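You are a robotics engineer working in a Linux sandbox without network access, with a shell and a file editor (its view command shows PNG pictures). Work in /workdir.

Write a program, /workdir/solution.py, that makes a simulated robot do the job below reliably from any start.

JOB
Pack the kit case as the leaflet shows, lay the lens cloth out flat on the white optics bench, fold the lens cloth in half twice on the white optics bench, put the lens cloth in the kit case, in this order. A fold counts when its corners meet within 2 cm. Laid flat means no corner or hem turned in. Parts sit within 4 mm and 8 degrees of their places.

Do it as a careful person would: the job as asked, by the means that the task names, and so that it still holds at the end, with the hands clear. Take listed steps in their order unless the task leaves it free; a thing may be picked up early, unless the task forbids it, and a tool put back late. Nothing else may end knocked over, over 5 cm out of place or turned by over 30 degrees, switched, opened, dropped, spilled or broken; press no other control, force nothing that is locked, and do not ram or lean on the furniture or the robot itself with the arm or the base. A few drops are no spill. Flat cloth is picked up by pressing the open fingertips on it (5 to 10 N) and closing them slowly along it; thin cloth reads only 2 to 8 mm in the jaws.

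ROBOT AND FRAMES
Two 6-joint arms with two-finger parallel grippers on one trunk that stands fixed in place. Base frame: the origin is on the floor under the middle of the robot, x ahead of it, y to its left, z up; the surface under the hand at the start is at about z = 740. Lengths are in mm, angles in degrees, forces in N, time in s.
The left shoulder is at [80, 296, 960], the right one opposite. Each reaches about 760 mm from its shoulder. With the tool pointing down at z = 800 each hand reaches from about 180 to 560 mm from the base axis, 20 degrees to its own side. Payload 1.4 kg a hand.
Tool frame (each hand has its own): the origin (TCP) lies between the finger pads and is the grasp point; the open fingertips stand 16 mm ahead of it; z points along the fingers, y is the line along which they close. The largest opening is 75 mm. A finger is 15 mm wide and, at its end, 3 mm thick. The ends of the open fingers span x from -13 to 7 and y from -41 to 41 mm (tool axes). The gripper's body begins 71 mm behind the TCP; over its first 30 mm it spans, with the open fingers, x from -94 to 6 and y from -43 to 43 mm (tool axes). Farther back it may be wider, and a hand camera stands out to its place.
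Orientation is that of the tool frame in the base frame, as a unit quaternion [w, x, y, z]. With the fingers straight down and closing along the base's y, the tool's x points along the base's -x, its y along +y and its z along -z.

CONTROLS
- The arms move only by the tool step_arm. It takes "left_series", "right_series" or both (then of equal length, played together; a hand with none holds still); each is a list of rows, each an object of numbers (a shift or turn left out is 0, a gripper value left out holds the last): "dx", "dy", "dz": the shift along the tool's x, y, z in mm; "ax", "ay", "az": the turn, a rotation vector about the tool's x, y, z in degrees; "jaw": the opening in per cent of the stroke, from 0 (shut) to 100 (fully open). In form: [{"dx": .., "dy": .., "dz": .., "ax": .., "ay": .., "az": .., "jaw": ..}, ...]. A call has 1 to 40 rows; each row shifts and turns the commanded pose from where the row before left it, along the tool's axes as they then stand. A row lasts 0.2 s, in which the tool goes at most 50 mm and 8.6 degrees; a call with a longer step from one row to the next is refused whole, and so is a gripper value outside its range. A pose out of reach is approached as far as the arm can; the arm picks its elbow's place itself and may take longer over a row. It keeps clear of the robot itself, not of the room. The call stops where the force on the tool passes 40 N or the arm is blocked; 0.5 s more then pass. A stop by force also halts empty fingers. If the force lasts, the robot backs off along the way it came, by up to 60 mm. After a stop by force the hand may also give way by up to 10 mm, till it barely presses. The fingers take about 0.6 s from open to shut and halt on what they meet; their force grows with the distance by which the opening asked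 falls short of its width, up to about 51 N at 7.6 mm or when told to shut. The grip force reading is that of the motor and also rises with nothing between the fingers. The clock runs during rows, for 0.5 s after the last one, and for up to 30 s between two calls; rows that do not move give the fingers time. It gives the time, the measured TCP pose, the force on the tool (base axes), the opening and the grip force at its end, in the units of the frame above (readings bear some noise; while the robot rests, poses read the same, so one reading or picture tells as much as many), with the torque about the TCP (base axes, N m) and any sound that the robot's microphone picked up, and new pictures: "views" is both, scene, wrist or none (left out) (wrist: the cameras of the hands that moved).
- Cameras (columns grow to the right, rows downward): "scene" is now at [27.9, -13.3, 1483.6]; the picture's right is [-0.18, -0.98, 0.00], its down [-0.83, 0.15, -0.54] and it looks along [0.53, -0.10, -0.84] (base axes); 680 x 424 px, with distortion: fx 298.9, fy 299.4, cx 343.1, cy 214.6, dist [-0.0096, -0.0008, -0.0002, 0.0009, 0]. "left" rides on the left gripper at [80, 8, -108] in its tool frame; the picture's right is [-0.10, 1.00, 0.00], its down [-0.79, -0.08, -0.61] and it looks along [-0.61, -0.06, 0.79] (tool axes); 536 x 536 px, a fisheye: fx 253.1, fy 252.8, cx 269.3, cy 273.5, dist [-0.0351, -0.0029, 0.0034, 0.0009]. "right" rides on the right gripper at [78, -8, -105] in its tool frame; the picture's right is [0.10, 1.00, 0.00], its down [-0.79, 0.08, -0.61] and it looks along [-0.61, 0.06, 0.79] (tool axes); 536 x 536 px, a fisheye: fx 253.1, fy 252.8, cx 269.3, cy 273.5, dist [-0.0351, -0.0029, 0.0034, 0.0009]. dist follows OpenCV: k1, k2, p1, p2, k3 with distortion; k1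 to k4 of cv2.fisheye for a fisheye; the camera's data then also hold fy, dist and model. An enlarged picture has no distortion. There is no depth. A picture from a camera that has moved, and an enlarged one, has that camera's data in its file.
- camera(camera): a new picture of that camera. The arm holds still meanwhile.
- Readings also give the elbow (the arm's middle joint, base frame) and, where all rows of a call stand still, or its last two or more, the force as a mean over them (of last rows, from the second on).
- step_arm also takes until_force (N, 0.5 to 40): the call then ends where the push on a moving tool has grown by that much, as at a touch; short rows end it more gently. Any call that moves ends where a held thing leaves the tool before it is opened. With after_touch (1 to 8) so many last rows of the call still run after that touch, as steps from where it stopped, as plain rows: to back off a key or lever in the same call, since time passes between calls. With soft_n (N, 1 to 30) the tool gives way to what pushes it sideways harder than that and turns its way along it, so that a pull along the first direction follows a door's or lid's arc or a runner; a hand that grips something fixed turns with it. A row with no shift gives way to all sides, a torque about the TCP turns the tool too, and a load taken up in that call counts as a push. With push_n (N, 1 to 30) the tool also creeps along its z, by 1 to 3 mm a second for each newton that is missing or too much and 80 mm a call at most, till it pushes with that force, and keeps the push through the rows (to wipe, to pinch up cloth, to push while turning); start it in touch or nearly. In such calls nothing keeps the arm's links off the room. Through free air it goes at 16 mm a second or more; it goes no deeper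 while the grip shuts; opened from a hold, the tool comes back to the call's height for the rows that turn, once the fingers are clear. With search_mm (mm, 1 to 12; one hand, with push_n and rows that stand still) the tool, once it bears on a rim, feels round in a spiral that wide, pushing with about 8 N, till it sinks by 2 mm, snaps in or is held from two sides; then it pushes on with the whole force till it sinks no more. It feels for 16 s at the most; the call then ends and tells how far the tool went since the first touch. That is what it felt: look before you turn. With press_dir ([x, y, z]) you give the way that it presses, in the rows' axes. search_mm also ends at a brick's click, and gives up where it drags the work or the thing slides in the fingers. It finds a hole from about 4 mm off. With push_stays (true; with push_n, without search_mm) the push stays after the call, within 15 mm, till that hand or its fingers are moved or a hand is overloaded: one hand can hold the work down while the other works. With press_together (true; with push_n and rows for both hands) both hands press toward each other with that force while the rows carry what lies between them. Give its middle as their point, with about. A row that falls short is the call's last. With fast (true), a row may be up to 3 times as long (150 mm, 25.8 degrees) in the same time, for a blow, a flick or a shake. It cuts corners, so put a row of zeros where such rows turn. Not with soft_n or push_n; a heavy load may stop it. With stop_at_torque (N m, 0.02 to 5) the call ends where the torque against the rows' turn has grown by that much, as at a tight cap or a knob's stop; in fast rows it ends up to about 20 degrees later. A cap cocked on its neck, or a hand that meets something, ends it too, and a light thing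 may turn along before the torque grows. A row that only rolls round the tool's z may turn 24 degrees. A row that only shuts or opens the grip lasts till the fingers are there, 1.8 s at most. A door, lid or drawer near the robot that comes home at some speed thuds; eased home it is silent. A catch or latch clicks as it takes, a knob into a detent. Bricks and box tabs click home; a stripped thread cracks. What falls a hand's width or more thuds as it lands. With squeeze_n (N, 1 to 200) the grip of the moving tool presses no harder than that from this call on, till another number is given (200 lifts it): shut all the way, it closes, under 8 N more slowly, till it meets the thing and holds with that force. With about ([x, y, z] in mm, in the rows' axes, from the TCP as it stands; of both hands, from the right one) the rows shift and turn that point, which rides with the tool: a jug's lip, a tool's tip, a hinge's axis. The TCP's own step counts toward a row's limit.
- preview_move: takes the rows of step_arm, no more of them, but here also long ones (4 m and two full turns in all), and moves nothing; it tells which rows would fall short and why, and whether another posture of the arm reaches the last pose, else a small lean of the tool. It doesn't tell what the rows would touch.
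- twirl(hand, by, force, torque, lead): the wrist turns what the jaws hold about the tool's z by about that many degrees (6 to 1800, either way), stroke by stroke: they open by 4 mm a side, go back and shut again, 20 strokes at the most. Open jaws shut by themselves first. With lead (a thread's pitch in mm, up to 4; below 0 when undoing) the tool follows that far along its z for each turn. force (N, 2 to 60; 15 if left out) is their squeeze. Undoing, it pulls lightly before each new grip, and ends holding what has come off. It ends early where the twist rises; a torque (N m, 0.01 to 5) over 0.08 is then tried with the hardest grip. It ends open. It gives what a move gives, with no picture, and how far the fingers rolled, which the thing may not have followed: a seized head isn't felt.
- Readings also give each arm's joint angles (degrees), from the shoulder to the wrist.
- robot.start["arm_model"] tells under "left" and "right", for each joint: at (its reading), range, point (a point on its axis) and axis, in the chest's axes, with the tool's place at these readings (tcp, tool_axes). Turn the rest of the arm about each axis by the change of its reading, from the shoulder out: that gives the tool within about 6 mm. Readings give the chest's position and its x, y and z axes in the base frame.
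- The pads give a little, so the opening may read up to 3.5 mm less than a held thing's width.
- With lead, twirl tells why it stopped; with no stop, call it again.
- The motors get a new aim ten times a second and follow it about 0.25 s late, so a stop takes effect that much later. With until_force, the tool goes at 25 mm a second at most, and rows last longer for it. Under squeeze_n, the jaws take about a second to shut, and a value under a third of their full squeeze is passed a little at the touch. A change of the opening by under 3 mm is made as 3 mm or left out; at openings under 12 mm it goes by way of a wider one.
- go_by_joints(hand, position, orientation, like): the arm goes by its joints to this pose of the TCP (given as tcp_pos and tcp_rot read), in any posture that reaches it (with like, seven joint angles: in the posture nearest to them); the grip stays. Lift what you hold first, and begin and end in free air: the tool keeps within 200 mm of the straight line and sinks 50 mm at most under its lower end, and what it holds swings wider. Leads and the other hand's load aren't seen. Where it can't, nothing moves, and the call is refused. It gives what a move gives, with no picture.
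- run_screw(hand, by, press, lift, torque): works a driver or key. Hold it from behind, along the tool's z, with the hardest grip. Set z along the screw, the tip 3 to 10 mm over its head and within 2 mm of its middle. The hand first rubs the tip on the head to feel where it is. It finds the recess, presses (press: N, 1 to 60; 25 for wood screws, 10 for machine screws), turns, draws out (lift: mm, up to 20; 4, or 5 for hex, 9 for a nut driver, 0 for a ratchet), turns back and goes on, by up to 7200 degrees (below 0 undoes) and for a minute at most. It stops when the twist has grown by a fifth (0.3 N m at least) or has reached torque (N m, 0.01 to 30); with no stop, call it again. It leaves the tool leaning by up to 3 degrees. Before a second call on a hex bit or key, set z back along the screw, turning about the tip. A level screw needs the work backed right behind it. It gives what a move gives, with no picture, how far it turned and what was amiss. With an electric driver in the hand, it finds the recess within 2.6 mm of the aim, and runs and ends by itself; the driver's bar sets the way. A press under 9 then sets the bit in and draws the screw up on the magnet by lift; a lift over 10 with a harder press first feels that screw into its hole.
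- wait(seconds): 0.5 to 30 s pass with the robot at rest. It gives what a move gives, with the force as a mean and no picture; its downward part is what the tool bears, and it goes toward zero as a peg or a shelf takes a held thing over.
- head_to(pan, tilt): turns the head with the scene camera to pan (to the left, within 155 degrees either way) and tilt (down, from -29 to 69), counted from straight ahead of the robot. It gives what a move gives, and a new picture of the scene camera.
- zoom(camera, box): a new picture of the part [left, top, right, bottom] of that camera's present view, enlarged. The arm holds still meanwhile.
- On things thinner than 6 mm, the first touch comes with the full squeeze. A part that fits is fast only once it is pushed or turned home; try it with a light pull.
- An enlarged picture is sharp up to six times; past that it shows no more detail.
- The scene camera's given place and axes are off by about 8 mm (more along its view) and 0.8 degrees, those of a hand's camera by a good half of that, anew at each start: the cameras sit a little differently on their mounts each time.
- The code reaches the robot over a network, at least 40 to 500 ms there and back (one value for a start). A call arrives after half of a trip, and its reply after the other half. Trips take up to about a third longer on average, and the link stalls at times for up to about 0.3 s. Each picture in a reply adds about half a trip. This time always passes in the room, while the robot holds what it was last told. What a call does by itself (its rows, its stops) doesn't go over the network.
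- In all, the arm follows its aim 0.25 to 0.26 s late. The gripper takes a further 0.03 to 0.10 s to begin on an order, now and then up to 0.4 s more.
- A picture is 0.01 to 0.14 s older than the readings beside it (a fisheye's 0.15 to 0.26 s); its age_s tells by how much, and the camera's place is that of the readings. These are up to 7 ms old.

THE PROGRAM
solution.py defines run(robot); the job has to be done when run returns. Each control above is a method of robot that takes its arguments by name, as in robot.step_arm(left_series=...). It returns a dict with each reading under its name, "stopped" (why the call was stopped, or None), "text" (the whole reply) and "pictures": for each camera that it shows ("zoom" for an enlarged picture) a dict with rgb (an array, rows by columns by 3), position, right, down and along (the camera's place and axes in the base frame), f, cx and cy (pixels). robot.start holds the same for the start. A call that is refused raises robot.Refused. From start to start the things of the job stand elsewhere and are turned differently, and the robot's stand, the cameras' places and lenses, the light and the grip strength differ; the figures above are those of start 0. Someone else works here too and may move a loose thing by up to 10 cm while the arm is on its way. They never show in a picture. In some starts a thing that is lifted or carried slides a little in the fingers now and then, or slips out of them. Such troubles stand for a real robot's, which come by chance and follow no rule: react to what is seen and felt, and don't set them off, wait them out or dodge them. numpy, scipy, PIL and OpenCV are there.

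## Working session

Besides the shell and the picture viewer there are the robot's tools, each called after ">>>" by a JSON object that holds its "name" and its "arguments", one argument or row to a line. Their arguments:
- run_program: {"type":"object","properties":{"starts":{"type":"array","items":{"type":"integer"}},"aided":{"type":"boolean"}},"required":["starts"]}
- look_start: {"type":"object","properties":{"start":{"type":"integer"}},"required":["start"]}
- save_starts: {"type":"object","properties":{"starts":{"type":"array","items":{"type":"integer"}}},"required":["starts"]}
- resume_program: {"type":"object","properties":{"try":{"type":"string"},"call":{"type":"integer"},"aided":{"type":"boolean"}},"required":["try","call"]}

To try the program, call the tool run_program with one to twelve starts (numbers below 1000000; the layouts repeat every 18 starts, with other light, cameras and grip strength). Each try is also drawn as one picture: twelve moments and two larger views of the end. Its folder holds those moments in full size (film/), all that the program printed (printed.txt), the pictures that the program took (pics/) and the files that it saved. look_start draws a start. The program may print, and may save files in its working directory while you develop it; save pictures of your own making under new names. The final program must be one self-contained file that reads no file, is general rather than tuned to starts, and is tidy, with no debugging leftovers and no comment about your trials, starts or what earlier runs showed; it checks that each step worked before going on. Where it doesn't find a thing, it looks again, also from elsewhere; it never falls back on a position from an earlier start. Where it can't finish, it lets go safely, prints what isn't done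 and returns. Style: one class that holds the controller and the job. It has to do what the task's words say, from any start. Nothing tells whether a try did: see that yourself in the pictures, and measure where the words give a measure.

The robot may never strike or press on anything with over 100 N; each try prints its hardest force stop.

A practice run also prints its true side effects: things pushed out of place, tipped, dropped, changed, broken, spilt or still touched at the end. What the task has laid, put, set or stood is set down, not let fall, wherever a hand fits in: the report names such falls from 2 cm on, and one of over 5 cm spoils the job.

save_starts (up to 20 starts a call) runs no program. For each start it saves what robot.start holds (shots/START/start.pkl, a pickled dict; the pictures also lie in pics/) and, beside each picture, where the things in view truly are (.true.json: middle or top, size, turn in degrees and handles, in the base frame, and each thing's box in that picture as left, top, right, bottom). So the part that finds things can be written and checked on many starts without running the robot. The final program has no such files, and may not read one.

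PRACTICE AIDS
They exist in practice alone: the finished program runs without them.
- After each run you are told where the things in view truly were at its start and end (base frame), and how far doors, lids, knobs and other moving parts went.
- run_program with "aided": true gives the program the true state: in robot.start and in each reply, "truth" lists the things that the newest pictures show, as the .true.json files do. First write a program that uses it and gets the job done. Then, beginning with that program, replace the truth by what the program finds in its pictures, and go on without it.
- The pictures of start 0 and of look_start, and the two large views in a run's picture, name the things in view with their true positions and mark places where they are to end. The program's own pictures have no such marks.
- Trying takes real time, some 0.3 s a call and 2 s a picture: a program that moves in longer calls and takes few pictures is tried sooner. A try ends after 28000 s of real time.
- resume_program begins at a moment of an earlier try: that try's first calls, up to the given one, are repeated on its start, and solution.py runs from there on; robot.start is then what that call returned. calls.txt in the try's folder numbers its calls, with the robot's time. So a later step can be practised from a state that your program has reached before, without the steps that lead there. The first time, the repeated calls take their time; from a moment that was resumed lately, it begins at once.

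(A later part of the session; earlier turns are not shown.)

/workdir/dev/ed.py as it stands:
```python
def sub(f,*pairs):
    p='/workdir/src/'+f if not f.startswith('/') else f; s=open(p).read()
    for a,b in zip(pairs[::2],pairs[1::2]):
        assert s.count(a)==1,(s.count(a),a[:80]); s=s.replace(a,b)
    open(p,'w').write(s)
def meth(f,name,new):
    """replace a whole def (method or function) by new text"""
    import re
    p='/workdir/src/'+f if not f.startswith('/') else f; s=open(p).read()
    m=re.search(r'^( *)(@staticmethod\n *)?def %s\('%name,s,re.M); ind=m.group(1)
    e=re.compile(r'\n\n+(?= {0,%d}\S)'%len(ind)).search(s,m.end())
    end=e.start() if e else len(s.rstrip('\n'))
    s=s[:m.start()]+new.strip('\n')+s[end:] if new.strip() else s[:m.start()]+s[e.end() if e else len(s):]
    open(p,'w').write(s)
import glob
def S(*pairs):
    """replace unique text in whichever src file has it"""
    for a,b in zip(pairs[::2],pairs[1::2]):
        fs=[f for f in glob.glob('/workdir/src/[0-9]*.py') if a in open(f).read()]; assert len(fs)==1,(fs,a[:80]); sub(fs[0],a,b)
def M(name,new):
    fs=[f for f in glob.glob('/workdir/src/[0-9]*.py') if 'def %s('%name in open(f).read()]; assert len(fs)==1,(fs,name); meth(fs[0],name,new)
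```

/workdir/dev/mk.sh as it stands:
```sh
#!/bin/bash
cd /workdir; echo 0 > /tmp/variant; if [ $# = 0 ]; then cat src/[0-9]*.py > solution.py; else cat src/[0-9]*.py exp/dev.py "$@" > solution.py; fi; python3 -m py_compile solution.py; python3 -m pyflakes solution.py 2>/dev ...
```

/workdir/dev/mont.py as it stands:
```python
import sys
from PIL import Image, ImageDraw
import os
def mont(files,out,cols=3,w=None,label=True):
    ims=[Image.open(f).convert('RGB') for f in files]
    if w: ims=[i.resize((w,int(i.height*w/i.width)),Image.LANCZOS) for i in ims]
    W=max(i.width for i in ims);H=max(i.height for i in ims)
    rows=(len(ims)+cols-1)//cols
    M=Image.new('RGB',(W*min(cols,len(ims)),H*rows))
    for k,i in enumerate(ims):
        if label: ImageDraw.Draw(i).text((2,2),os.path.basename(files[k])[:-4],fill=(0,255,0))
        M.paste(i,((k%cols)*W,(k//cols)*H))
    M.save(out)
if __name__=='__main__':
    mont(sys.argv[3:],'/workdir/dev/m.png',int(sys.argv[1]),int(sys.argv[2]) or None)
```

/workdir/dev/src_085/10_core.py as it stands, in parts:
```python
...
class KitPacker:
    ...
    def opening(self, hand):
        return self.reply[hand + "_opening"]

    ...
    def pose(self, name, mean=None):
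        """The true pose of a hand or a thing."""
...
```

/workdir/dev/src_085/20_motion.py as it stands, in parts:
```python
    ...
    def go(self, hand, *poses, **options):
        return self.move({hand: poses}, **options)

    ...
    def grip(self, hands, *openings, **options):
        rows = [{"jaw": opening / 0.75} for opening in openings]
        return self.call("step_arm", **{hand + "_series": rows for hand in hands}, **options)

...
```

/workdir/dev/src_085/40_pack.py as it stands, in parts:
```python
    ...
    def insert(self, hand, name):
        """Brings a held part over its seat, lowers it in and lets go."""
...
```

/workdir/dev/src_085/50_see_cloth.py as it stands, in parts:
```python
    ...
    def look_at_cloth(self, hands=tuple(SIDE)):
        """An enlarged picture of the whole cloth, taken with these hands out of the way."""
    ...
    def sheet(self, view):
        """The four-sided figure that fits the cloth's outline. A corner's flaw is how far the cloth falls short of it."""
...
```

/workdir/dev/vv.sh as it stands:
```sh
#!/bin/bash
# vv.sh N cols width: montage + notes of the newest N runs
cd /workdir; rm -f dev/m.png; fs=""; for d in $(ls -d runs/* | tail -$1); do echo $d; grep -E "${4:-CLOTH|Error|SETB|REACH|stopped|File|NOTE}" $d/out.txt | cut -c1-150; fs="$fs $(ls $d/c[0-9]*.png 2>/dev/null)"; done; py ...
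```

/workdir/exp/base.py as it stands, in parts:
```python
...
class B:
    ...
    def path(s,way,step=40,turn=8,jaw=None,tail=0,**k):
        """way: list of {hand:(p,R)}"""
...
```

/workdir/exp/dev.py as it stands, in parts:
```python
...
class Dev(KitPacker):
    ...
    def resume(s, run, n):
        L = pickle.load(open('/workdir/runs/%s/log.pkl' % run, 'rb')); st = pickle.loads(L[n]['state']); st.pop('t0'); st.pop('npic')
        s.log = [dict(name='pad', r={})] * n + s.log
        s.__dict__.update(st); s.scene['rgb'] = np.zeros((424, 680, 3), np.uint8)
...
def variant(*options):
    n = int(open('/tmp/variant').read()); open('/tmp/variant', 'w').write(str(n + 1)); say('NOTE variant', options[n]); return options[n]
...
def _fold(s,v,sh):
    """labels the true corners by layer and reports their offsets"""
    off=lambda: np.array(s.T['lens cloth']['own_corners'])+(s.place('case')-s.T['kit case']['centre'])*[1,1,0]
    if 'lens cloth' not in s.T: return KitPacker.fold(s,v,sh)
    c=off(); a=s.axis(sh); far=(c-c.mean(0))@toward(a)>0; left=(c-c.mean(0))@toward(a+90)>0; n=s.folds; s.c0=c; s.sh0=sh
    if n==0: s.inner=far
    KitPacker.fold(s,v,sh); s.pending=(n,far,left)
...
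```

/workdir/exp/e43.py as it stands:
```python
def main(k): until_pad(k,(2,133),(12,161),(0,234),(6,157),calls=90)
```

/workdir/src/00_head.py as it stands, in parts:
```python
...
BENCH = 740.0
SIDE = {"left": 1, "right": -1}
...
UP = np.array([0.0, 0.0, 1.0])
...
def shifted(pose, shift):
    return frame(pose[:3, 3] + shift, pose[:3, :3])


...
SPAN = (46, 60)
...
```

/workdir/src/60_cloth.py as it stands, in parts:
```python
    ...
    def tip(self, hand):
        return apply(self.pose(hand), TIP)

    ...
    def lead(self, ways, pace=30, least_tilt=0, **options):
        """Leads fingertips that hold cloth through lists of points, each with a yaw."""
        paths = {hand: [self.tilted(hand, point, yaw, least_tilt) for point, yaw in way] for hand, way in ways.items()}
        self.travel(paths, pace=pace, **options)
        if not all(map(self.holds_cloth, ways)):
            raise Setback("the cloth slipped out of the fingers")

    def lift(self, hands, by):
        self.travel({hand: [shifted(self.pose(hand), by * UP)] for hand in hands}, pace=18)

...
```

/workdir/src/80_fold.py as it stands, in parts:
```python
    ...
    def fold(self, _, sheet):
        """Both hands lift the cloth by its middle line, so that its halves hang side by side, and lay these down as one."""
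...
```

>>> {"name": "resume_program", "arguments": {
  "try": "065_start2",
  "call": 133,
  "aided": true
}}

```text
start 2: the program crashed; ended at 337 s after 2 calls; force stops 0; side effects: none; picture: runs/094_start2/film.png
truly, at the start (base frame, mm): vision camera middle [576.0, -184.0, 765.0], turned -124.0 degrees; camera lens middle [466.0, -75.0, 765.0], turned 121.0 degrees; dust cap middle [387.0, -229.0, 748.0], turned 40.0 degrees; lens cap middle [566.0, -73.0, 748.0], turned -89.0 degrees; lens cloth middle [431.0, 240.0, 763.0], its own corners [[408.0, 292.0, 741.0], [462.0, 242.0, 741.0], [488.0, 109.0, 741.0], [409.0, 245.0, 786.0]], 20% lying open; white optics bench top [555.0, -80.0, 740.0], turned -90.0 degrees; kit case top [410.0, -405.0, 744.0], turned -90.0 degrees; kit case middle [448.0, -405.0, 757.0], turned -90.0 degrees
truly, at the end (base frame, mm): vision camera middle [556.0, -351.0, 769.0], turned -180.0 degrees; camera lens middle [556.0, -458.0, 769.0], turned 76.0 degrees; dust cap middle [556.0, -351.0, 798.0], turned 26.0 degrees; lens cap middle [556.0, -458.0, 796.0], turned -134.0 degrees; lens cloth middle [419.0, 90.0, 741.0], its own corners [[565.0, -56.0, 741.0], [565.0, 240.0, 741.0], [268.0, 229.0, 753.0], [276.0, -59.0, 749.0]], 99% lying open; white optics bench top [555.0, -80.0, 740.0], turned -90.0 degrees; kit case top [410.0, -405.0, 744.0], turned -90.0 degrees; kit case middle [448.0, -405.0, 757.0], turned -90.0 degrees; small carriage middle [395.0, 860.0, 767.0], turned -98.0 degrees
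Traceback (most recent call last):
  File "solution.py", line 1694, in run
    finally: k.save()
             ~~~~~~^^
  File "solution.py", line 1689, in save
    s.log[-1]['state'] = s.state(); pickle.dump(s.log, open('log.pkl', 'wb'))
                         ~~~~~~~^^
  File "solution.py", line 1664, in state
    def state(s): return pickle.dumps({k: v for k, v in s.__dict__.items() if k not in ('robot', 'log', 'reply', 'scene')} | {'scene': {k: v for k, v in s.scene.items() if k not in ('hsv', 'shades', 'rgb')}})
                         ~~~~~~~~~~~~^^^^^^^^^^^^^^^^^^^^^^^^^^^^^^^^^^^^^^^^^^^^^^^^^^^^^^^^^^^^^^^^^^^^^^^^^^^^^^^^^^^^^^^^^^^^^^^^^^^^^^^^^^^^^^^^^^^^^^^^^^^^^^^^^^^^^^^^^^^^^^^^^^^^^^^^^^^^^^^^^^^^^^^^^^^
_pickle.PicklingError: Can't pickle <class '<run_path>.Sheet'>: import of module '<run_path>' failed
```

>>> {"name": "resume_program", "arguments": {
  "try": "065_start12",
  "call": 161,
  "aided": true
}}

```text
start 12: the program crashed; ended at 334 s after 2 calls; force stops 0; side effects: none; picture: runs/095_start12/film.png
truly, at the start (base frame, mm): vision camera middle [489.0, -26.0, 765.0], turned -128.0 degrees; camera lens middle [555.0, -95.0, 765.0], turned 78.0 degrees; dust cap middle [390.0, -163.0, 748.0], turned 20.0 degrees; lens cap middle [545.0, -181.0, 748.0], turned -34.0 degrees; lens cloth middle [534.0, 214.0, 762.0], its own corners [[513.0, 278.0, 741.0], [562.0, 211.0, 741.0], [588.0, 81.0, 741.0], [501.0, 222.0, 774.0]], 21% lying open; white optics bench top [605.0, -30.0, 740.0], turned -90.0 degrees; kit case top [460.0, -355.0, 744.0], turned -90.0 degrees; kit case middle [498.0, -355.0, 757.0], turned -90.0 degrees
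truly, at the end (base frame, mm): vision camera middle [606.0, -301.0, 769.0], turned 180.0 degrees; camera lens middle [608.0, -409.0, 769.0], turned 51.0 degrees; dust cap middle [606.0, -301.0, 799.0], turned 7.0 degrees; lens cap middle [608.0, -409.0, 797.0], turned -62.0 degrees; lens cloth middle [486.0, 87.0, 741.0], its own corners [[643.0, -48.0, 741.0], [355.0, -69.0, 741.0], [329.0, 224.0, 741.0], [622.0, 239.0, 743.0]], 99% lying open; white optics bench top [605.0, -30.0, 740.0], turned -90.0 degrees; kit case top [460.0, -355.0, 744.0], turned -90.0 degrees; kit case middle [498.0, -355.0, 757.0], turned -90.0 degrees
Traceback (most recent call last):
  File "solution.py", line 1694, in run
    finally: k.save()
             ~~~~~~^^
  File "solution.py", line 1689, in save
    s.log[-1]['state'] = s.state(); pickle.dump(s.log, open('log.pkl', 'wb'))
                         ~~~~~~~^^
  File "solution.py", line 1664, in state
    def state(s): return pickle.dumps({k: v for k, v in s.__dict__.items() if k not in ('robot', 'log', 'reply', 'scene')} | {'scene': {k: v for k, v in s.scene.items() if k not in ('hsv', 'shades', 'rgb')}})
                         ~~~~~~~~~~~~^^^^^^^^^^^^^^^^^^^^^^^^^^^^^^^^^^^^^^^^^^^^^^^^^^^^^^^^^^^^^^^^^^^^^^^^^^^^^^^^^^^^^^^^^^^^^^^^^^^^^^^^^^^^^^^^^^^^^^^^^^^^^^^^^^^^^^^^^^^^^^^^^^^^^^^^^^^^^^^^^^^^^^^^^^^
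_pickle.PicklingError: Can't pickle <class '<run_path>.Sheet'>: import of module '<run_path>' failed
```

>>> {"name": "resume_program", "arguments": {
  "try": "065_start0",
  "call": 234,
  "aided": true
}}

```text
start 0: the program crashed; ended at 534 s after 2 calls; force stops 0; side effects: none; picture: runs/096_start0/film.png
truly, at the start (base frame, mm): vision camera middle [560.0, 79.0, 765.0], turned -160.0 degrees; camera lens middle [351.0, 141.0, 765.0], turned 131.0 degrees; dust cap middle [464.0, 131.0, 748.0], turned 33.0 degrees; lens cap middle [443.0, -41.0, 748.0], turned -111.0 degrees; lens cloth middle [498.0, 399.0, 759.0], its own corners [[455.0, 454.0, 741.0], [518.0, 403.0, 741.0], [588.0, 308.0, 741.0], [580.0, 405.0, 742.0]], 20% lying open; white optics bench top [555.0, 120.0, 740.0], turned -90.0 degrees; kit case top [410.0, -205.0, 744.0], turned -90.0 degrees; kit case middle [448.0, -205.0, 757.0], turned -90.0 degrees; leaflet middle [717.0, 151.0, 873.0], turned -95.0 degrees
truly, at the end (base frame, mm): vision camera middle [556.0, -152.0, 769.0], turned 179.0 degrees; camera lens middle [558.0, -259.0, 769.0], turned 71.0 degrees; dust cap middle [556.0, -152.0, 798.0], turned 3.0 degrees; lens cap middle [558.0, -259.0, 796.0], turned -171.0 degrees; lens cloth middle [429.0, 109.0, 741.0], its own corners [[573.0, 256.0, 749.0], [574.0, -35.0, 742.0], [280.0, -27.0, 741.0], [289.0, 253.0, 741.0]], 99% lying open; white optics bench top [555.0, 120.0, 740.0], turned -90.0 degrees; kit case top [410.0, -205.0, 744.0], turned -90.0 degrees
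Traceback (most recent call last):
  File "solution.py", line 1694, in run
    finally: k.save()
             ~~~~~~^^
  File "solution.py", line 1689, in save
    s.log[-1]['state'] = s.state(); pickle.dump(s.log, open('log.pkl', 'wb'))
                         ~~~~~~~^^
  File "solution.py", line 1664, in state
    def state(s): return pickle.dumps({k: v for k, v in s.__dict__.items() if k not in ('robot', 'log', 'reply', 'scene')} | {'scene': {k: v for k, v in s.scene.items() if k not in ('hsv', 'shades', 'rgb')}})
                         ~~~~~~~~~~~~^^^^^^^^^^^^^^^^^^^^^^^^^^^^^^^^^^^^^^^^^^^^^^^^^^^^^^^^^^^^^^^^^^^^^^^^^^^^^^^^^^^^^^^^^^^^^^^^^^^^^^^^^^^^^^^^^^^^^^^^^^^^^^^^^^^^^^^^^^^^^^^^^^^^^^^^^^^^^^^^^^^^^^^^^^^
_pickle.PicklingError: Can't pickle <class '<run_path>.Sheet'>: import of module '<run_path>' failed
```

>>> {"name": "resume_program", "arguments": {
  "try": "065_start6",
  "call": 157,
  "aided": true
}}

```text
start 6: the program crashed; ended at 374 s after 2 calls; force stops 0; side effects: none; picture: runs/097_start6/film.png
truly, at the start (base frame, mm): vision camera middle [491.0, -123.0, 765.0], turned -29.0 degrees; camera lens middle [322.0, -232.0, 765.0], turned 62.0 degrees; dust cap middle [586.0, -213.0, 748.0], turned 26.0 degrees; lens cap middle [570.0, -135.0, 748.0], turned 40.0 degrees; lens cloth middle [485.0, 167.0, 759.0], its own corners [[481.0, 245.0, 741.0], [503.0, 156.0, 741.0], [509.0, 32.0, 751.0], [555.0, 118.0, 743.0]], 21% lying open; white optics bench top [555.0, -130.0, 740.0], turned -90.0 degrees; kit case top [410.0, -455.0, 744.0], turned -90.0 degrees; kit case middle [448.0, -455.0, 757.0], turned -90.0 degrees
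truly, at the end (base frame, mm): vision camera middle [556.0, -401.0, 769.0], turned -90.0 degrees; camera lens middle [555.0, -508.0, 769.0], turned 18.0 degrees; dust cap middle [556.0, -401.0, 798.0], turned -4.0 degrees; lens cap middle [555.0, -508.0, 796.0], turned -4.0 degrees; lens cloth middle [443.0, 111.0, 742.0], its own corners [[571.0, -50.0, 745.0], [284.0, -12.0, 749.0], [314.0, 273.0, 741.0], [600.0, 231.0, 760.0]], 98% lying open; white optics bench top [555.0, -130.0, 740.0], turned -90.0 degrees; kit case top [410.0, -455.0, 744.0], turned -90.0 degrees; kit case middle [448.0, -455.0, 757.0], turned -90.0 degrees; small carriage middle [395.0, 810.0, 767.0], turned -98.0 degrees; bearing cap middle [490.0, 775.0, 748.0], turned -98.0 degrees; thumb nut middle [570.0, 715.0, 749.0], turned -90.0 degrees
Traceback (most recent call last):
  File "solution.py", line 1694, in run
    finally: k.save()
             ~~~~~~^^
  File "solution.py", line 1689, in save
    s.log[-1]['state'] = s.state(); pickle.dump(s.log, open('log.pkl', 'wb'))
                         ~~~~~~~^^
  File "solution.py", line 1664, in state
    def state(s): return pickle.dumps({k: v for k, v in s.__dict__.items() if k not in ('robot', 'log', 'reply', 'scene')} | {'scene': {k: v for k, v in s.scene.items() if k not in ('hsv', 'shades', 'rgb')}})
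                         ~~~~~~~~~~~~^^^^^^^^^^^^^^^^^^^^^^^^^^^^^^^^^^^^^^^^^^^^^^^^^^^^^^^^^^^^^^^^^^^^^^^^^^^^^^^^^^^^^^^^^^^^^^^^^^^^^^^^^^^^^^^^^^^^^^^^^^^^^^^^^^^^^^^^^^^^^^^^^^^^^^^^^^^^^^^^^^^^^^^^^^^
_pickle.PicklingError: Can't pickle <class '<run_path>.Sheet'>: import of module '<run_path>' failed
```

```bash
cd /workdir; dev/vv.sh 4 6 300 'FOLD|SETB|Error|REACH|pinch|land|seen'
```

```text
runs/094_start2
CLOTH 135 open 0.99 sides [296 297 288 289] z [ 1  1 13  9] seen [296 293 294 292] 2 [1 6 4 4] x 271..576
    self.pinch({hand: Pinch(spots[hand] + (span / 2 + BIAS[hand][self.folds]) * toward(ahead), ahead + 180, ahead - 90 * side, span, least_tilt, 0)
  File "solution.py", line 1737, in _pinch
    r = KitPacker.pinch(s, grasps, *a)
  File "solution.py", line 1356, in pinch
_pickle.PicklingError: Can't pickle <class '<run_path>.Sheet'>: import of module '<run_path>' failed
runs/095_start12
CLOTH 163 open 0.99 sides [289 294 293 288] z [1 1 1 3] seen [294 294 289 290] 2 [2 4 1 3] x 334..650
    self.pinch({hand: Pinch(spots[hand] + (span / 2 + BIAS[hand][self.folds]) * toward(ahead), ahead + 180, ahead - 90 * side, span, least_tilt, 0)
  File "solution.py", line 1737, in _pinch
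    r = KitPacker.pinch(s, grasps, *a)
  File "solution.py", line 1356, in pinch
_pickle.PicklingError: Can't pickle <class '<run_path>.Sheet'>: import of module '<run_path>' failed
runs/096_start0
CLOTH 236 open 0.99 sides [291 294 280 284] z [9 2 1 1] seen [293 292 290 291] 3 [1 6 7 5] x 279..576
    self.pinch({hand: Pinch(spots[hand] + (span / 2 + BIAS[hand][self.folds]) * toward(ahead), ahead + 180, ahead - 90 * side, span, least_tilt, 0)
  File "solution.py", line 1737, in _pinch
    r = KitPacker.pinch(s, grasps, *a)
  File "solution.py", line 1356, in pinch
_pickle.PicklingError: Can't pickle <class '<run_path>.Sheet'>: import of module '<run_path>' failed
runs/097_start6
CLOTH 159 open 0.98 sides [290 287 290 283] z [ 5  9  1 20] seen [291 294 292 295] 3 [2 4 6 5] x 276..607
    self.pinch({hand: Pinch(spots[hand] + (span / 2 + BIAS[hand][self.folds]) * toward(ahead), ahead + 180, ahead - 90 * side, span, least_tilt, 0)
  File "solution.py", line 1737, in _pinch
    r = KitPacker.pinch(s, grasps, *a)
  File "solution.py", line 1356, in pinch
_pickle.PicklingError: Can't pickle <class '<run_path>.Sheet'>: import of module '<run_path>' failed
```

View /workdir/dev/m.png

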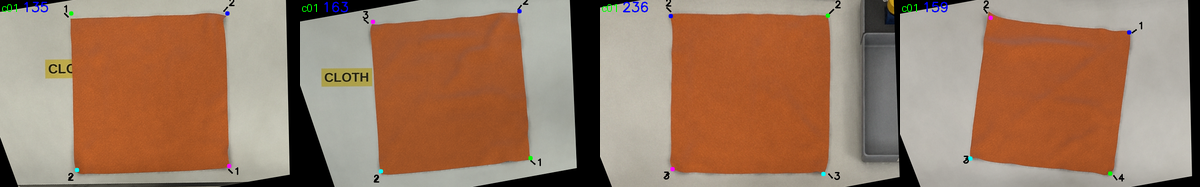

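```bash
cd /workdir; sed -i 's/; s.c0=c; s.sh0=sh//' exp/dev.py; dev/mk.sh exp/e43.py
```

```text
(no output)
```

>>> {"name": "resume_program", "arguments": {
  "try": "065_start2",
  "call": 133,
  "aided": true
}}

```text
start 2: the program ran to its end; ended at 457 s after 40 calls; force stops 0; side effects: none; picture: runs/098_start2/film.png
truly, at the start (base frame, mm): vision camera middle [576.0, -184.0, 765.0], turned -124.0 degrees; camera lens middle [466.0, -75.0, 765.0], turned 121.0 degrees; dust cap middle [387.0, -229.0, 748.0], turned 40.0 degrees; lens cap middle [566.0, -73.0, 748.0], turned -89.0 degrees; lens cloth middle [431.0, 240.0, 763.0], its own corners [[408.0, 292.0, 741.0], [462.0, 242.0, 741.0], [488.0, 109.0, 741.0], [409.0, 245.0, 786.0]], 20% lying open; white optics bench top [555.0, -80.0, 740.0], turned -90.0 degrees; kit case top [410.0, -405.0, 744.0], turned -90.0 degrees; kit case middle [448.0, -405.0, 757.0], turned -90.0 degrees
truly, at the end (base frame, mm): vision camera middle [556.0, -351.0, 769.0], turned -180.0 degrees; camera lens middle [556.0, -458.0, 769.0], turned 76.0 degrees; dust cap middle [556.0, -351.0, 798.0], turned 26.0 degrees; lens cap middle [556.0, -458.0, 796.0], turned -134.0 degrees; lens cloth middle [389.0, 40.0, 745.0], its own corners [[301.0, 2.0, 741.0], [328.0, -44.0, 741.0], [332.0, -47.0, 752.0], [314.0, -12.0, 741.0]], 29% lying open; white optics bench top [555.0, -80.0, 740.0], turned -90.0 degrees; kit case top [410.0, -405.0, 744.0], turned -90.0 degrees; kit case middle [448.0, -405.0, 757.0], turned -90.0 degrees; small carriage middle [395.0, 860.0, 767.0], turned -98.0 degrees
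```

>>> {"name": "resume_program", "arguments": {
  "try": "065_start12",
  "call": 161,
  "aided": true
}}

```text
start 12: the program ran to its end; ended at 451 s after 38 calls; force stops 0; side effects: none; picture: runs/099_start12/film.png
truly, at the start (base frame, mm): vision camera middle [489.0, -26.0, 765.0], turned -128.0 degrees; camera lens middle [555.0, -95.0, 765.0], turned 78.0 degrees; dust cap middle [390.0, -163.0, 748.0], turned 20.0 degrees; lens cap middle [545.0, -181.0, 748.0], turned -34.0 degrees; lens cloth middle [534.0, 214.0, 762.0], its own corners [[513.0, 278.0, 741.0], [562.0, 211.0, 741.0], [588.0, 81.0, 741.0], [501.0, 222.0, 774.0]], 21% lying open; white optics bench top [605.0, -30.0, 740.0], turned -90.0 degrees; kit case top [460.0, -355.0, 744.0], turned -90.0 degrees; kit case middle [498.0, -355.0, 757.0], turned -90.0 degrees
truly, at the end (base frame, mm): vision camera middle [606.0, -301.0, 769.0], turned 180.0 degrees; camera lens middle [608.0, -409.0, 769.0], turned 51.0 degrees; dust cap middle [606.0, -301.0, 799.0], turned 7.0 degrees; lens cap middle [608.0, -409.0, 797.0], turned -62.0 degrees; lens cloth middle [438.0, 44.0, 745.0], its own corners [[346.0, 2.0, 741.0], [373.0, -15.0, 741.0], [376.0, -38.0, 742.0], [379.0, -35.0, 741.0]], 28% lying open; white optics bench top [605.0, -30.0, 740.0], turned -90.0 degrees; kit case top [460.0, -355.0, 744.0], turned -90.0 degrees; kit case middle [498.0, -355.0, 757.0], turned -90.0 degrees
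```

>>> {"name": "resume_program", "arguments": {
  "try": "065_start0",
  "call": 234,
  "aided": true
}}

```text
start 0: the program ran to its end; ended at 627 s after 38 calls; force stops 0; side effects: none; picture: runs/100_start0/film.png
truly, at the start (base frame, mm): vision camera middle [560.0, 79.0, 765.0], turned -160.0 degrees; camera lens middle [351.0, 141.0, 765.0], turned 131.0 degrees; dust cap middle [464.0, 131.0, 748.0], turned 33.0 degrees; lens cap middle [443.0, -41.0, 748.0], turned -111.0 degrees; lens cloth middle [498.0, 399.0, 759.0], its own corners [[455.0, 454.0, 741.0], [518.0, 403.0, 741.0], [588.0, 308.0, 741.0], [580.0, 405.0, 742.0]], 20% lying open; white optics bench top [555.0, 120.0, 740.0], turned -90.0 degrees; kit case top [410.0, -205.0, 744.0], turned -90.0 degrees; kit case middle [448.0, -205.0, 757.0], turned -90.0 degrees; leaflet middle [717.0, 151.0, 873.0], turned -95.0 degrees
truly, at the end (base frame, mm): vision camera middle [556.0, -152.0, 769.0], turned 179.0 degrees; camera lens middle [558.0, -259.0, 769.0], turned 71.0 degrees; dust cap middle [556.0, -152.0, 798.0], turned 3.0 degrees; lens cap middle [558.0, -259.0, 796.0], turned -171.0 degrees; lens cloth middle [381.0, 69.0, 746.0], its own corners [[272.0, 77.0, 741.0], [282.0, 89.0, 741.0], [318.0, 4.0, 745.0], [324.0, -21.0, 741.0]], 32% lying open; white optics bench top [555.0, 120.0, 740.0], turned -90.0 degrees; kit case top [410.0, -205.0, 744.0], turned -90.0 degrees
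```

>>> {"name": "resume_program", "arguments": {
  "try": "065_start6",
  "call": 157,
  "aided": true
}}

```text
start 6: the program ran to its end; ended at 484 s after 42 calls; force stops 0; side effects: none; picture: runs/101_start6/film.png
truly, at the start (base frame, mm): vision camera middle [491.0, -123.0, 765.0], turned -29.0 degrees; camera lens middle [322.0, -232.0, 765.0], turned 62.0 degrees; dust cap middle [586.0, -213.0, 748.0], turned 26.0 degrees; lens cap middle [570.0, -135.0, 748.0], turned 40.0 degrees; lens cloth middle [485.0, 167.0, 759.0], its own corners [[481.0, 245.0, 741.0], [503.0, 156.0, 741.0], [509.0, 32.0, 751.0], [555.0, 118.0, 743.0]], 21% lying open; white optics bench top [555.0, -130.0, 740.0], turned -90.0 degrees; kit case top [410.0, -455.0, 744.0], turned -90.0 degrees; kit case middle [448.0, -455.0, 757.0], turned -90.0 degrees
truly, at the end (base frame, mm): vision camera middle [556.0, -401.0, 769.0], turned -90.0 degrees; camera lens middle [555.0, -508.0, 769.0], turned 18.0 degrees; dust cap middle [556.0, -401.0, 798.0], turned -4.0 degrees; lens cap middle [555.0, -508.0, 796.0], turned -4.0 degrees; lens cloth middle [393.0, 49.0, 744.0], its own corners [[309.0, 3.0, 743.0], [329.0, -13.0, 741.0], [333.0, -35.0, 741.0], [330.0, -33.0, 741.0]], 28% lying open; white optics bench top [555.0, -130.0, 740.0], turned -90.0 degrees; kit case top [410.0, -455.0, 744.0], turned -90.0 degrees; kit case middle [448.0, -455.0, 757.0], turned -90.0 degrees; small carriage middle [395.0, 810.0, 767.0], turned -98.0 degrees; bearing cap middle [490.0, 775.0, 748.0], turned -98.0 degrees; thumb nut middle [570.0, 715.0, 749.0], turned -90.0 degrees
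```

```bash
cd /workdir; dev/vv.sh 4 6 300 'FOLD|SETB|Error|REACH|E pinch|land|seen'
```

```text
runs/098_start2
CLOTH 135 open 0.99 sides [296 297 288 289] z [ 1  1 13  9] seen [296 293 294 292] 2 [1 6 4 4] x 271..576
NOTE land l [ 0.5 -0.5  0.5] r [0.4 1.3 2.1]
NOTE pinch 140 l [417 232 742] yaw -88 tilt 1 op 2.0 r [426 -32 743] yaw 92 tilt 1 op 2.0
CLOTH 149 open 0.50 sides [298  13 290   6] z [ 5  1 13 10] seen [148 297 147 297] 2 [1 4 4 0] x 315..467
FOLD1 bottom-top L [1, 4, -12] R [1, -4, -5]
CLOTH 157 open 0.51 sides [298  12 291   6] z [ 5  1 13  9] seen [290 143 297 147] 2 [1 1 3 2] x 271..575
NOTE land l [ 2.  -0.3  1.9] r [1.3 1.4 2.8]
NOTE pinch 164 l [426  97 746] yaw -94 tilt 35 op 2.9 r [415  -5 747] yaw 86 tilt 35 op 3.8
CLOTH 173 open 0.29 sides [53 12 41 19] z [ 1  1 12  1] seen [152 184 144 148] 21 [ 9 10  8  0] x 307..478
FOLD2 top..bottom [[13, -22, 12], [9, -19, 1], [-18, 27, 1], [-5, 13, 1]] max 59
runs/099_start12
CLOTH 163 open 0.99 sides [289 294 293 288] z [1 1 1 3] seen [294 294 289 290] 2 [2 4 1 3] x 334..650
NOTE land l [ 0.  -1.7  1. ] r [ 6.5  4.3 11.3]
NOTE pinch 168 l [479 225 742] yaw -85 tilt 1 op 2.0 r [511 -34 745] yaw 95 tilt 18 op 2.0
CLOTH 177 open 0.51 sides [  6 294   5 295] z [1 2 1 1] seen [149 300 148 296] 2 [1 4 1 1] x 370..526
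FOLD1 bottom-top L [0, -5, 0] R [2, -6, -1]
CLOTH 185 open 0.50 sides [  6 294   5 295] z [1 2 1 1] seen [292 140 299 146] 4 [2 1 5 2] x 326..628
NOTE land l [ 2.3 -0.1  3.6] r [0.7 3.4 2.4]
NOTE pinch 190 l [481  95 746] yaw -92 tilt 36 op 3.0 r [472   3 748] yaw 88 tilt 37 op 4.0
CLOTH 199 open 0.28 sides [32 23  4 50] z [1 1 2 1] seen [149 174 156 139] 24 [ 2 13  8  6] x 354..531
FOLD2 top..bottom [[8, -16, 2], [10, -14, 1], [-22, 24, 1], [4, 6, 1]] max 50
runs/100_start0
CLOTH 236 open 0.99 sides [291 294 280 284] z [9 2 1 1] seen [293 292 290 291] 3 [0 6 7 5] x 279..576
NOTE land l [ 1.  -1.1 -0.4] r [0.4 1.9 1.8]
NOTE pinch 241 l [427 236 742] yaw -90 tilt 2 op 2.0 r [423 -26 744] yaw 89 tilt 2 op 2.0
CLOTH 250 open 0.51 sides [294   8 279   9] z [1 1 2 3] seen [146 294 149 298] 3 [1 2 3 3] x 309..464
FOLD1 bottom-top L [-4, 8, -2] R [3, -7, -1]
CLOTH 258 open 0.50 sides [293   7 279   9] z [1 1 2 3] seen [290 144 292 143] 3 [2 2 4 3] x 261..568
NOTE land l [-0.7 -1.5 -0.2] r [-0.8  2.   2.3]
NOTE pinch 263 l [418 130 746] yaw -95 tilt 35 op 2.4 r [403  28 748] yaw 85 tilt 35 op 9.2
CLOTH 272 open 0.32 sides [ 16  92  26 111] z [1 1 5 1] seen [139 205  92 138] 90 [3 6 2 3] x 271..472
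FOLD2 top..bottom [[25, -58, 1], [-27, 40, 1], [-17, 52, 1], [19, -33, 5]] max 118
runs/101_start6
CLOTH 159 open 0.98 sides [290 287 290 283] z [ 5  9  1 20] seen [291 294 292 295] 3 [1 4 6 5] x 276..607
NOTE land l [-1.8  1.9 -0. ] r [0.3 0.7 1.3]
NOTE pinch 166 l [449 245 740] yaw -97 tilt 1 op 2.1 r [420 -21 742] yaw 83 tilt 1 op 2.5
CLOTH 175 open 0.51 sides [ 11 288   1 293] z [ 1 11  2  1] seen [148 298 150 296] 2 [2 3 5 0] x 306..461
FOLD1 bottom-top L [0, 0, -1] R [-2, -5, -10]
CLOTH 183 open 0.51 sides [ 12 285   1 290] z [ 1 11  2  1] seen [297 147 293 146] 1 [2 1 3 3] x 263..565
NOTE land l [ 1.4 -2.   2.8] r [-0.3  1.7  2.8]
NOTE pinch 190 l [412  88 745] yaw -94 tilt 35 op 3.1 r [403 -12 748] yaw 87 tilt 35 op 3.8
CLOTH 199 open 0.28 sides [26 22  4 42] z [3 1 1 1] seen [153 171 151 145] 13 [ 1 18  7  0] x 305..471
FOLD2 top..bottom [[8, -16, 1], [5, -14, 1], [-16, 22, 3], [4, 6, 1]] max 45
```

View /workdir/dev/m.png

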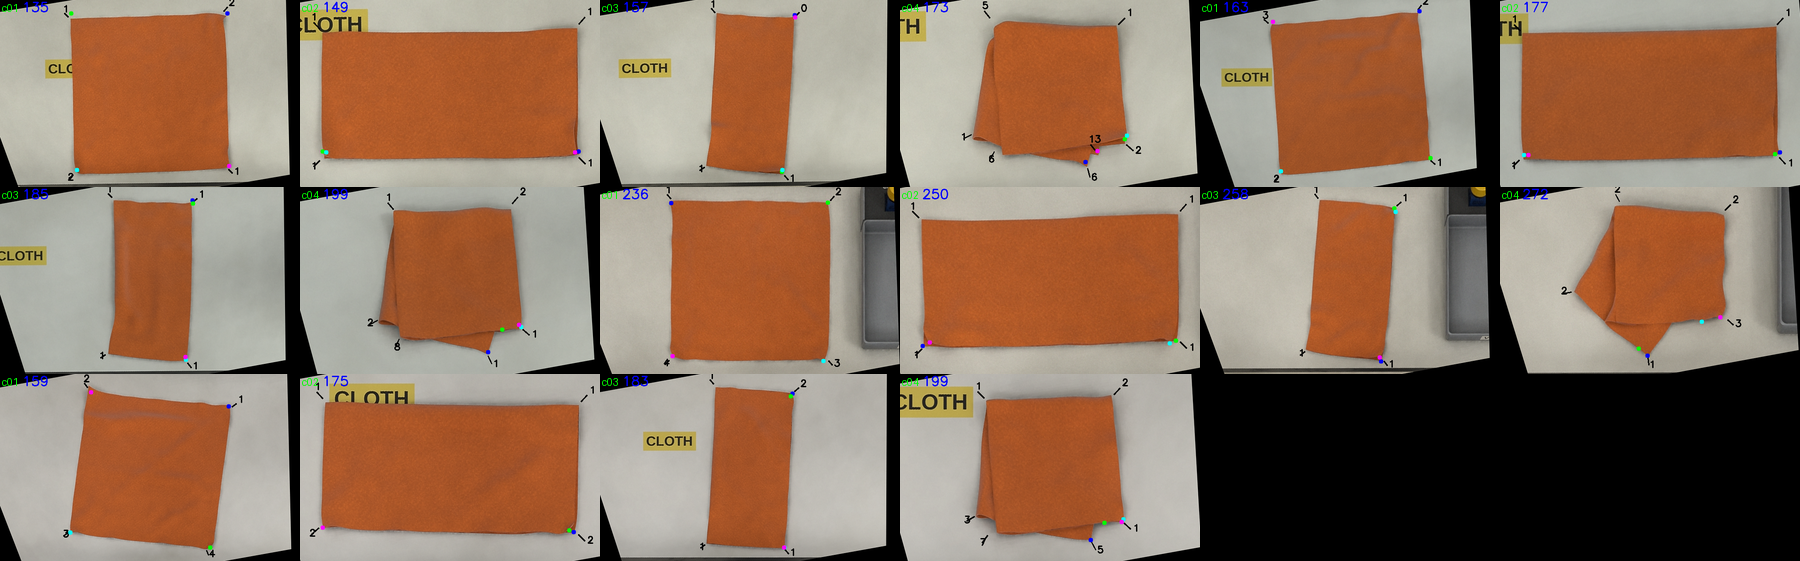

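```bash
cd /workdir; python3 - <<'E'
import sys; sys.path.insert(0,'dev')
from ed import *
S('SPAN = (46, 60)\nBIAS = {"left": (0, -3), "right": (-2, -6)}\nEND = (185, 20)','SPAN = (46, 46)\nBIAS = {"left": (0, 0), "right": (0, 0)}\nEND = (185, 14)\nREGRIP = (26, 16, 28)',
'''        def both(pace, *way):
            self.lead({hand: [(np.array([x, y + side * width / 2, BENCH + z]), -90 * side) for x, z in way]''',
'''        if self.folds:
            self.lift(SIDE, REGRIP[0])
            self.grip(["right"], 12, REGRIP[2])
            self.go("right", shifted(self.pose("right"), -REGRIP[1] * UP), pace=8, relative=True)
            self.grip(["right"], 20, 14, 8, 0, 0)
        higher = self.tip("left")[2] - self.tip("right")[2]
        def both(pace, *way):
            self.lead({hand: [(np.array([x, y + side * width / 2, BENCH + z + higher * (side > 0)]), -90 * side) for x, z in way]''')
E
cat > exp/e44.py <<'E'
def g(s,*a,_f=Dev.lift,**o):
    if a[1]==60: keep=s.reply; s.w('right','op%.1f'%s.opening('right'),70); s.reply=keep
    r=_f(s,*a,**o)
    if a[1]<40: keep=s.reply; s.w('right','op%.1f'%s.opening('right'),70); s.reply=keep
Dev.lift=g
def main(k):
    run,n=variant(('098_start2',155),('099_start12',183),('100_start0',256),('101_start6',181)); k.resume(run,n)
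    v=KitPacker.look_at_cloth(k); k.fold(v,k.sheet(v)); k.look_at_cloth()
E
dev/mk.sh exp/e44.py
```

```text
(no output)
```

>>> {"name": "resume_program", "arguments": {
  "try": "098_start2",
  "call": 155,
  "aided": true
}}

```text
start 2: the program ran to its end; ended at 455 s after 22 calls; force stops 0; side effects: none; picture: runs/102_start2/film.png
truly, at the start (base frame, mm): vision camera middle [576.0, -184.0, 765.0], turned -124.0 degrees; camera lens middle [466.0, -75.0, 765.0], turned 121.0 degrees; dust cap middle [387.0, -229.0, 748.0], turned 40.0 degrees; lens cap middle [566.0, -73.0, 748.0], turned -89.0 degrees; lens cloth middle [431.0, 240.0, 763.0], its own corners [[408.0, 292.0, 741.0], [462.0, 242.0, 741.0], [488.0, 109.0, 741.0], [409.0, 245.0, 786.0]], 20% lying open; white optics bench top [555.0, -80.0, 740.0], turned -90.0 degrees; kit case top [410.0, -405.0, 744.0], turned -90.0 degrees; kit case middle [448.0, -405.0, 757.0], turned -90.0 degrees
truly, at the end (base frame, mm): vision camera middle [556.0, -351.0, 769.0], turned -180.0 degrees; camera lens middle [556.0, -458.0, 769.0], turned 76.0 degrees; dust cap middle [556.0, -351.0, 798.0], turned 26.0 degrees; lens cap middle [556.0, -458.0, 796.0], turned -134.0 degrees; lens cloth middle [382.0, 39.0, 744.0], its own corners [[304.0, -24.0, 741.0], [303.0, -25.0, 745.0], [323.0, -37.0, 755.0], [325.0, -39.0, 741.0]], 27% lying open; white optics bench top [555.0, -80.0, 740.0], turned -90.0 degrees; kit case top [410.0, -405.0, 744.0], turned -90.0 degrees; kit case middle [448.0, -405.0, 757.0], turned -90.0 degrees; small carriage middle [395.0, 860.0, 767.0], turned -98.0 degrees
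```

>>> {"name": "resume_program", "arguments": {
  "try": "099_start12",
  "call": 183,
  "aided": true
}}

```text
start 12: the program ran to its end; ended at 453 s after 24 calls; force stops 0; side effects: none; picture: runs/103_start12/film.png
truly, at the start (base frame, mm): vision camera middle [489.0, -26.0, 765.0], turned -128.0 degrees; camera lens middle [555.0, -95.0, 765.0], turned 78.0 degrees; dust cap middle [390.0, -163.0, 748.0], turned 20.0 degrees; lens cap middle [545.0, -181.0, 748.0], turned -34.0 degrees; lens cloth middle [534.0, 214.0, 762.0], its own corners [[513.0, 278.0, 741.0], [562.0, 211.0, 741.0], [588.0, 81.0, 741.0], [501.0, 222.0, 774.0]], 21% lying open; white optics bench top [605.0, -30.0, 740.0], turned -90.0 degrees; kit case top [460.0, -355.0, 744.0], turned -90.0 degrees; kit case middle [498.0, -355.0, 757.0], turned -90.0 degrees
truly, at the end (base frame, mm): vision camera middle [606.0, -301.0, 769.0], turned 180.0 degrees; camera lens middle [608.0, -409.0, 769.0], turned 51.0 degrees; dust cap middle [606.0, -301.0, 799.0], turned 7.0 degrees; lens cap middle [608.0, -409.0, 797.0], turned -62.0 degrees; lens cloth middle [441.0, 42.0, 744.0], its own corners [[365.0, -16.0, 741.0], [377.0, -19.0, 741.0], [368.0, -29.0, 742.0], [367.0, -27.0, 741.0]], 27% lying open; white optics bench top [605.0, -30.0, 740.0], turned -90.0 degrees; kit case top [460.0, -355.0, 744.0], turned -90.0 degrees; kit case middle [498.0, -355.0, 757.0], turned -90.0 degrees
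```

```bash
cd /workdir; dev/vv.sh 2 3 400 'FOLD|SETB|Error|REACH|E pinch|land|seen'
```

```text
runs/102_start2
NOTE land l [ 0.8 -0.5  1.3] r [0.8 2.1 2.7]
NOTE pinch 162 l [428  96 746] yaw -93 tilt 35 op 4.1 r [420  -2 747] yaw 87 tilt 36 op 2.0
CLOTH 177 open 0.27 sides [ 4 25 14 26] z [ 1  5 15  1] seen [150 150 169 149] 2 [ 2  3 15  1] x 310..477
FOLD2 top..bottom [[9, -6, 15], [-11, 6, 5], [-10, 7, 1], [11, -8, 1]] max 27
runs/103_start12
NOTE land l [0.2 0.4 2. ] r [1.6 2.8 2.4]
NOTE pinch 192 l [484  98 746] yaw -92 tilt 35 op 3.0 r [478  -3 747] yaw 88 tilt 36 op 3.3
CLOTH 207 open 0.27 sides [12 13  2 11] z [1 1 2 1] seen [159 161 154 143] 2 [ 4 12  4  1] x 372..532
FOLD2 top..bottom [[-1, -6, 2], [-2, -4, 1], [-4, 7, 1], [8, 4, 1]] max 13
```

View /workdir/dev/m.png

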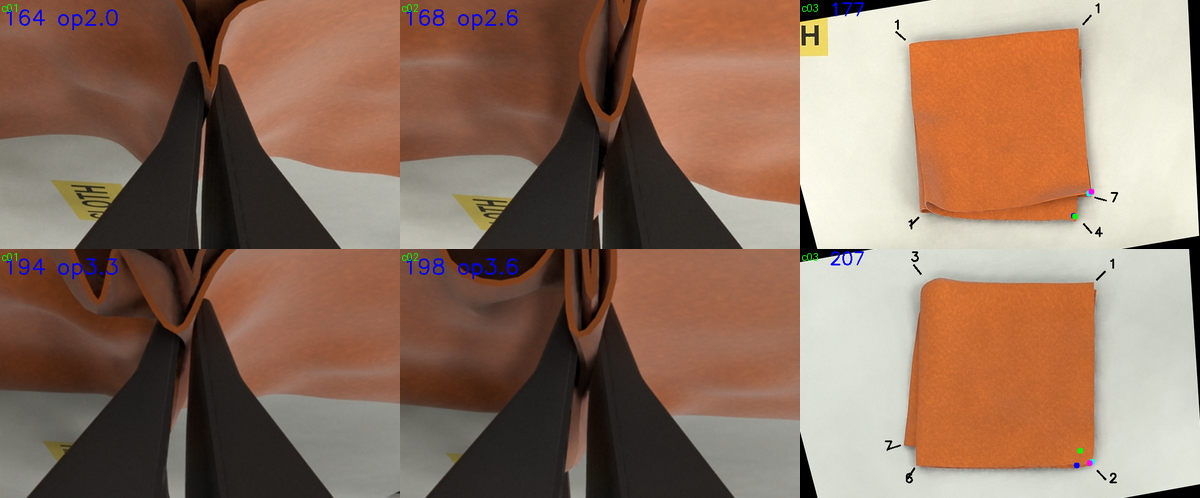

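```bash
cd /workdir; python3 - <<'E'
import sys; sys.path.insert(0,'dev')
from ed import *
S('REGRIP = (26, 16, 28)','REGRIP = (34, 28, 34)','14 + 6 * self.folds, SPAN','14, SPAN')
E
dev/mk.sh exp/e44.py
```

```text
(no output)
```

>>> {"name": "resume_program", "arguments": {
  "try": "098_start2",
  "call": 155,
  "aided": true
}}

```text
start 2: the program ran to its end; ended at 479 s after 26 calls; force stops 0; side effects: none; picture: runs/104_start2/film.png
truly, at the start (base frame, mm): vision camera middle [576.0, -184.0, 765.0], turned -124.0 degrees; camera lens middle [466.0, -75.0, 765.0], turned 121.0 degrees; dust cap middle [387.0, -229.0, 748.0], turned 40.0 degrees; lens cap middle [566.0, -73.0, 748.0], turned -89.0 degrees; lens cloth middle [431.0, 240.0, 763.0], its own corners [[408.0, 292.0, 741.0], [462.0, 242.0, 741.0], [488.0, 109.0, 741.0], [409.0, 245.0, 786.0]], 20% lying open; white optics bench top [555.0, -80.0, 740.0], turned -90.0 degrees; kit case top [410.0, -405.0, 744.0], turned -90.0 degrees; kit case middle [448.0, -405.0, 757.0], turned -90.0 degrees
truly, at the end (base frame, mm): vision camera middle [556.0, -351.0, 769.0], turned -180.0 degrees; camera lens middle [556.0, -458.0, 769.0], turned 76.0 degrees; dust cap middle [556.0, -351.0, 798.0], turned 26.0 degrees; lens cap middle [556.0, -458.0, 796.0], turned -134.0 degrees; lens cloth middle [394.0, 45.0, 745.0], its own corners [[318.0, -20.0, 741.0], [312.0, -16.0, 746.0], [328.0, -25.0, 756.0], [336.0, -31.0, 741.0]], 27% lying open; white optics bench top [555.0, -80.0, 740.0], turned -90.0 degrees; kit case top [410.0, -405.0, 744.0], turned -90.0 degrees; kit case middle [448.0, -405.0, 757.0], turned -90.0 degrees
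```

>>> {"name": "resume_program", "arguments": {
  "try": "099_start12",
  "call": 183,
  "aided": true
}}

```text
start 12: the program ran to its end; ended at 454 s after 24 calls; force stops 0; side effects: none; picture: runs/105_start12/film.png
truly, at the start (base frame, mm): vision camera middle [489.0, -26.0, 765.0], turned -128.0 degrees; camera lens middle [555.0, -95.0, 765.0], turned 78.0 degrees; dust cap middle [390.0, -163.0, 748.0], turned 20.0 degrees; lens cap middle [545.0, -181.0, 748.0], turned -34.0 degrees; lens cloth middle [534.0, 214.0, 762.0], its own corners [[513.0, 278.0, 741.0], [562.0, 211.0, 741.0], [588.0, 81.0, 741.0], [501.0, 222.0, 774.0]], 21% lying open; white optics bench top [605.0, -30.0, 740.0], turned -90.0 degrees; kit case top [460.0, -355.0, 744.0], turned -90.0 degrees; kit case middle [498.0, -355.0, 757.0], turned -90.0 degrees
truly, at the end (base frame, mm): vision camera middle [606.0, -301.0, 769.0], turned 180.0 degrees; camera lens middle [608.0, -409.0, 769.0], turned 51.0 degrees; dust cap middle [606.0, -301.0, 799.0], turned 7.0 degrees; lens cap middle [608.0, -409.0, 797.0], turned -62.0 degrees; lens cloth middle [424.0, 59.0, 745.0], its own corners [[332.0, 41.0, 741.0], [366.0, -3.0, 741.0], [361.0, -37.0, 741.0], [310.0, 45.0, 742.0]], 34% lying open; white optics bench top [605.0, -30.0, 740.0], turned -90.0 degrees; kit case top [460.0, -355.0, 744.0], turned -90.0 degrees; kit case middle [498.0, -355.0, 757.0], turned -90.0 degrees
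```

>>> {"name": "resume_program", "arguments": {
  "try": "100_start0",
  "call": 256,
  "aided": true
}}

```text
start 0: the program ran to its end; ended at 632 s after 22 calls; force stops 0; side effects: none; picture: runs/106_start0/film.png
truly, at the start (base frame, mm): vision camera middle [560.0, 79.0, 765.0], turned -160.0 degrees; camera lens middle [351.0, 141.0, 765.0], turned 131.0 degrees; dust cap middle [464.0, 131.0, 748.0], turned 33.0 degrees; lens cap middle [443.0, -41.0, 748.0], turned -111.0 degrees; lens cloth middle [498.0, 399.0, 759.0], its own corners [[455.0, 454.0, 741.0], [518.0, 403.0, 741.0], [588.0, 308.0, 741.0], [580.0, 405.0, 742.0]], 20% lying open; white optics bench top [555.0, 120.0, 740.0], turned -90.0 degrees; kit case top [410.0, -205.0, 744.0], turned -90.0 degrees; kit case middle [448.0, -205.0, 757.0], turned -90.0 degrees; leaflet middle [717.0, 151.0, 873.0], turned -95.0 degrees
truly, at the end (base frame, mm): vision camera middle [556.0, -152.0, 769.0], turned 179.0 degrees; camera lens middle [558.0, -259.0, 769.0], turned 71.0 degrees; dust cap middle [556.0, -152.0, 798.0], turned 3.0 degrees; lens cap middle [558.0, -259.0, 796.0], turned -171.0 degrees; lens cloth middle [376.0, 62.0, 747.0], its own corners [[272.0, 50.0, 741.0], [276.0, 55.0, 741.0], [340.0, -30.0, 748.0], [316.0, -15.0, 741.0]], 30% lying open; white optics bench top [555.0, 120.0, 740.0], turned -90.0 degrees; kit case top [410.0, -205.0, 744.0], turned -90.0 degrees
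```

>>> {"name": "resume_program", "arguments": {
  "try": "101_start6",
  "call": 181,
  "aided": true
}}

```text
start 6: the program ran to its end; ended at 496 s after 24 calls; force stops 0; side effects: none; picture: runs/107_start6/film.png
truly, at the start (base frame, mm): vision camera middle [491.0, -123.0, 765.0], turned -29.0 degrees; camera lens middle [322.0, -232.0, 765.0], turned 62.0 degrees; dust cap middle [586.0, -213.0, 748.0], turned 26.0 degrees; lens cap middle [570.0, -135.0, 748.0], turned 40.0 degrees; lens cloth middle [485.0, 167.0, 759.0], its own corners [[481.0, 245.0, 741.0], [503.0, 156.0, 741.0], [509.0, 32.0, 751.0], [555.0, 118.0, 743.0]], 21% lying open; white optics bench top [555.0, -130.0, 740.0], turned -90.0 degrees; kit case top [410.0, -455.0, 744.0], turned -90.0 degrees; kit case middle [448.0, -455.0, 757.0], turned -90.0 degrees
truly, at the end (base frame, mm): vision camera middle [556.0, -401.0, 769.0], turned -90.0 degrees; camera lens middle [555.0, -508.0, 769.0], turned 18.0 degrees; dust cap middle [556.0, -401.0, 798.0], turned -4.0 degrees; lens cap middle [555.0, -508.0, 796.0], turned -4.0 degrees; lens cloth middle [395.0, 49.0, 745.0], its own corners [[324.0, -20.0, 741.0], [352.0, -33.0, 741.0], [318.0, -15.0, 742.0], [314.0, -12.0, 741.0]], 28% lying open; white optics bench top [555.0, -130.0, 740.0], turned -90.0 degrees; kit case top [410.0, -455.0, 744.0], turned -90.0 degrees; kit case middle [448.0, -455.0, 757.0], turned -90.0 degrees; small carriage middle [395.0, 810.0, 767.0], turned -98.0 degrees; bearing cap middle [490.0, 775.0, 748.0], turned -98.0 degrees; thumb nut middle [570.0, 715.0, 749.0], turned -90.0 degrees
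```

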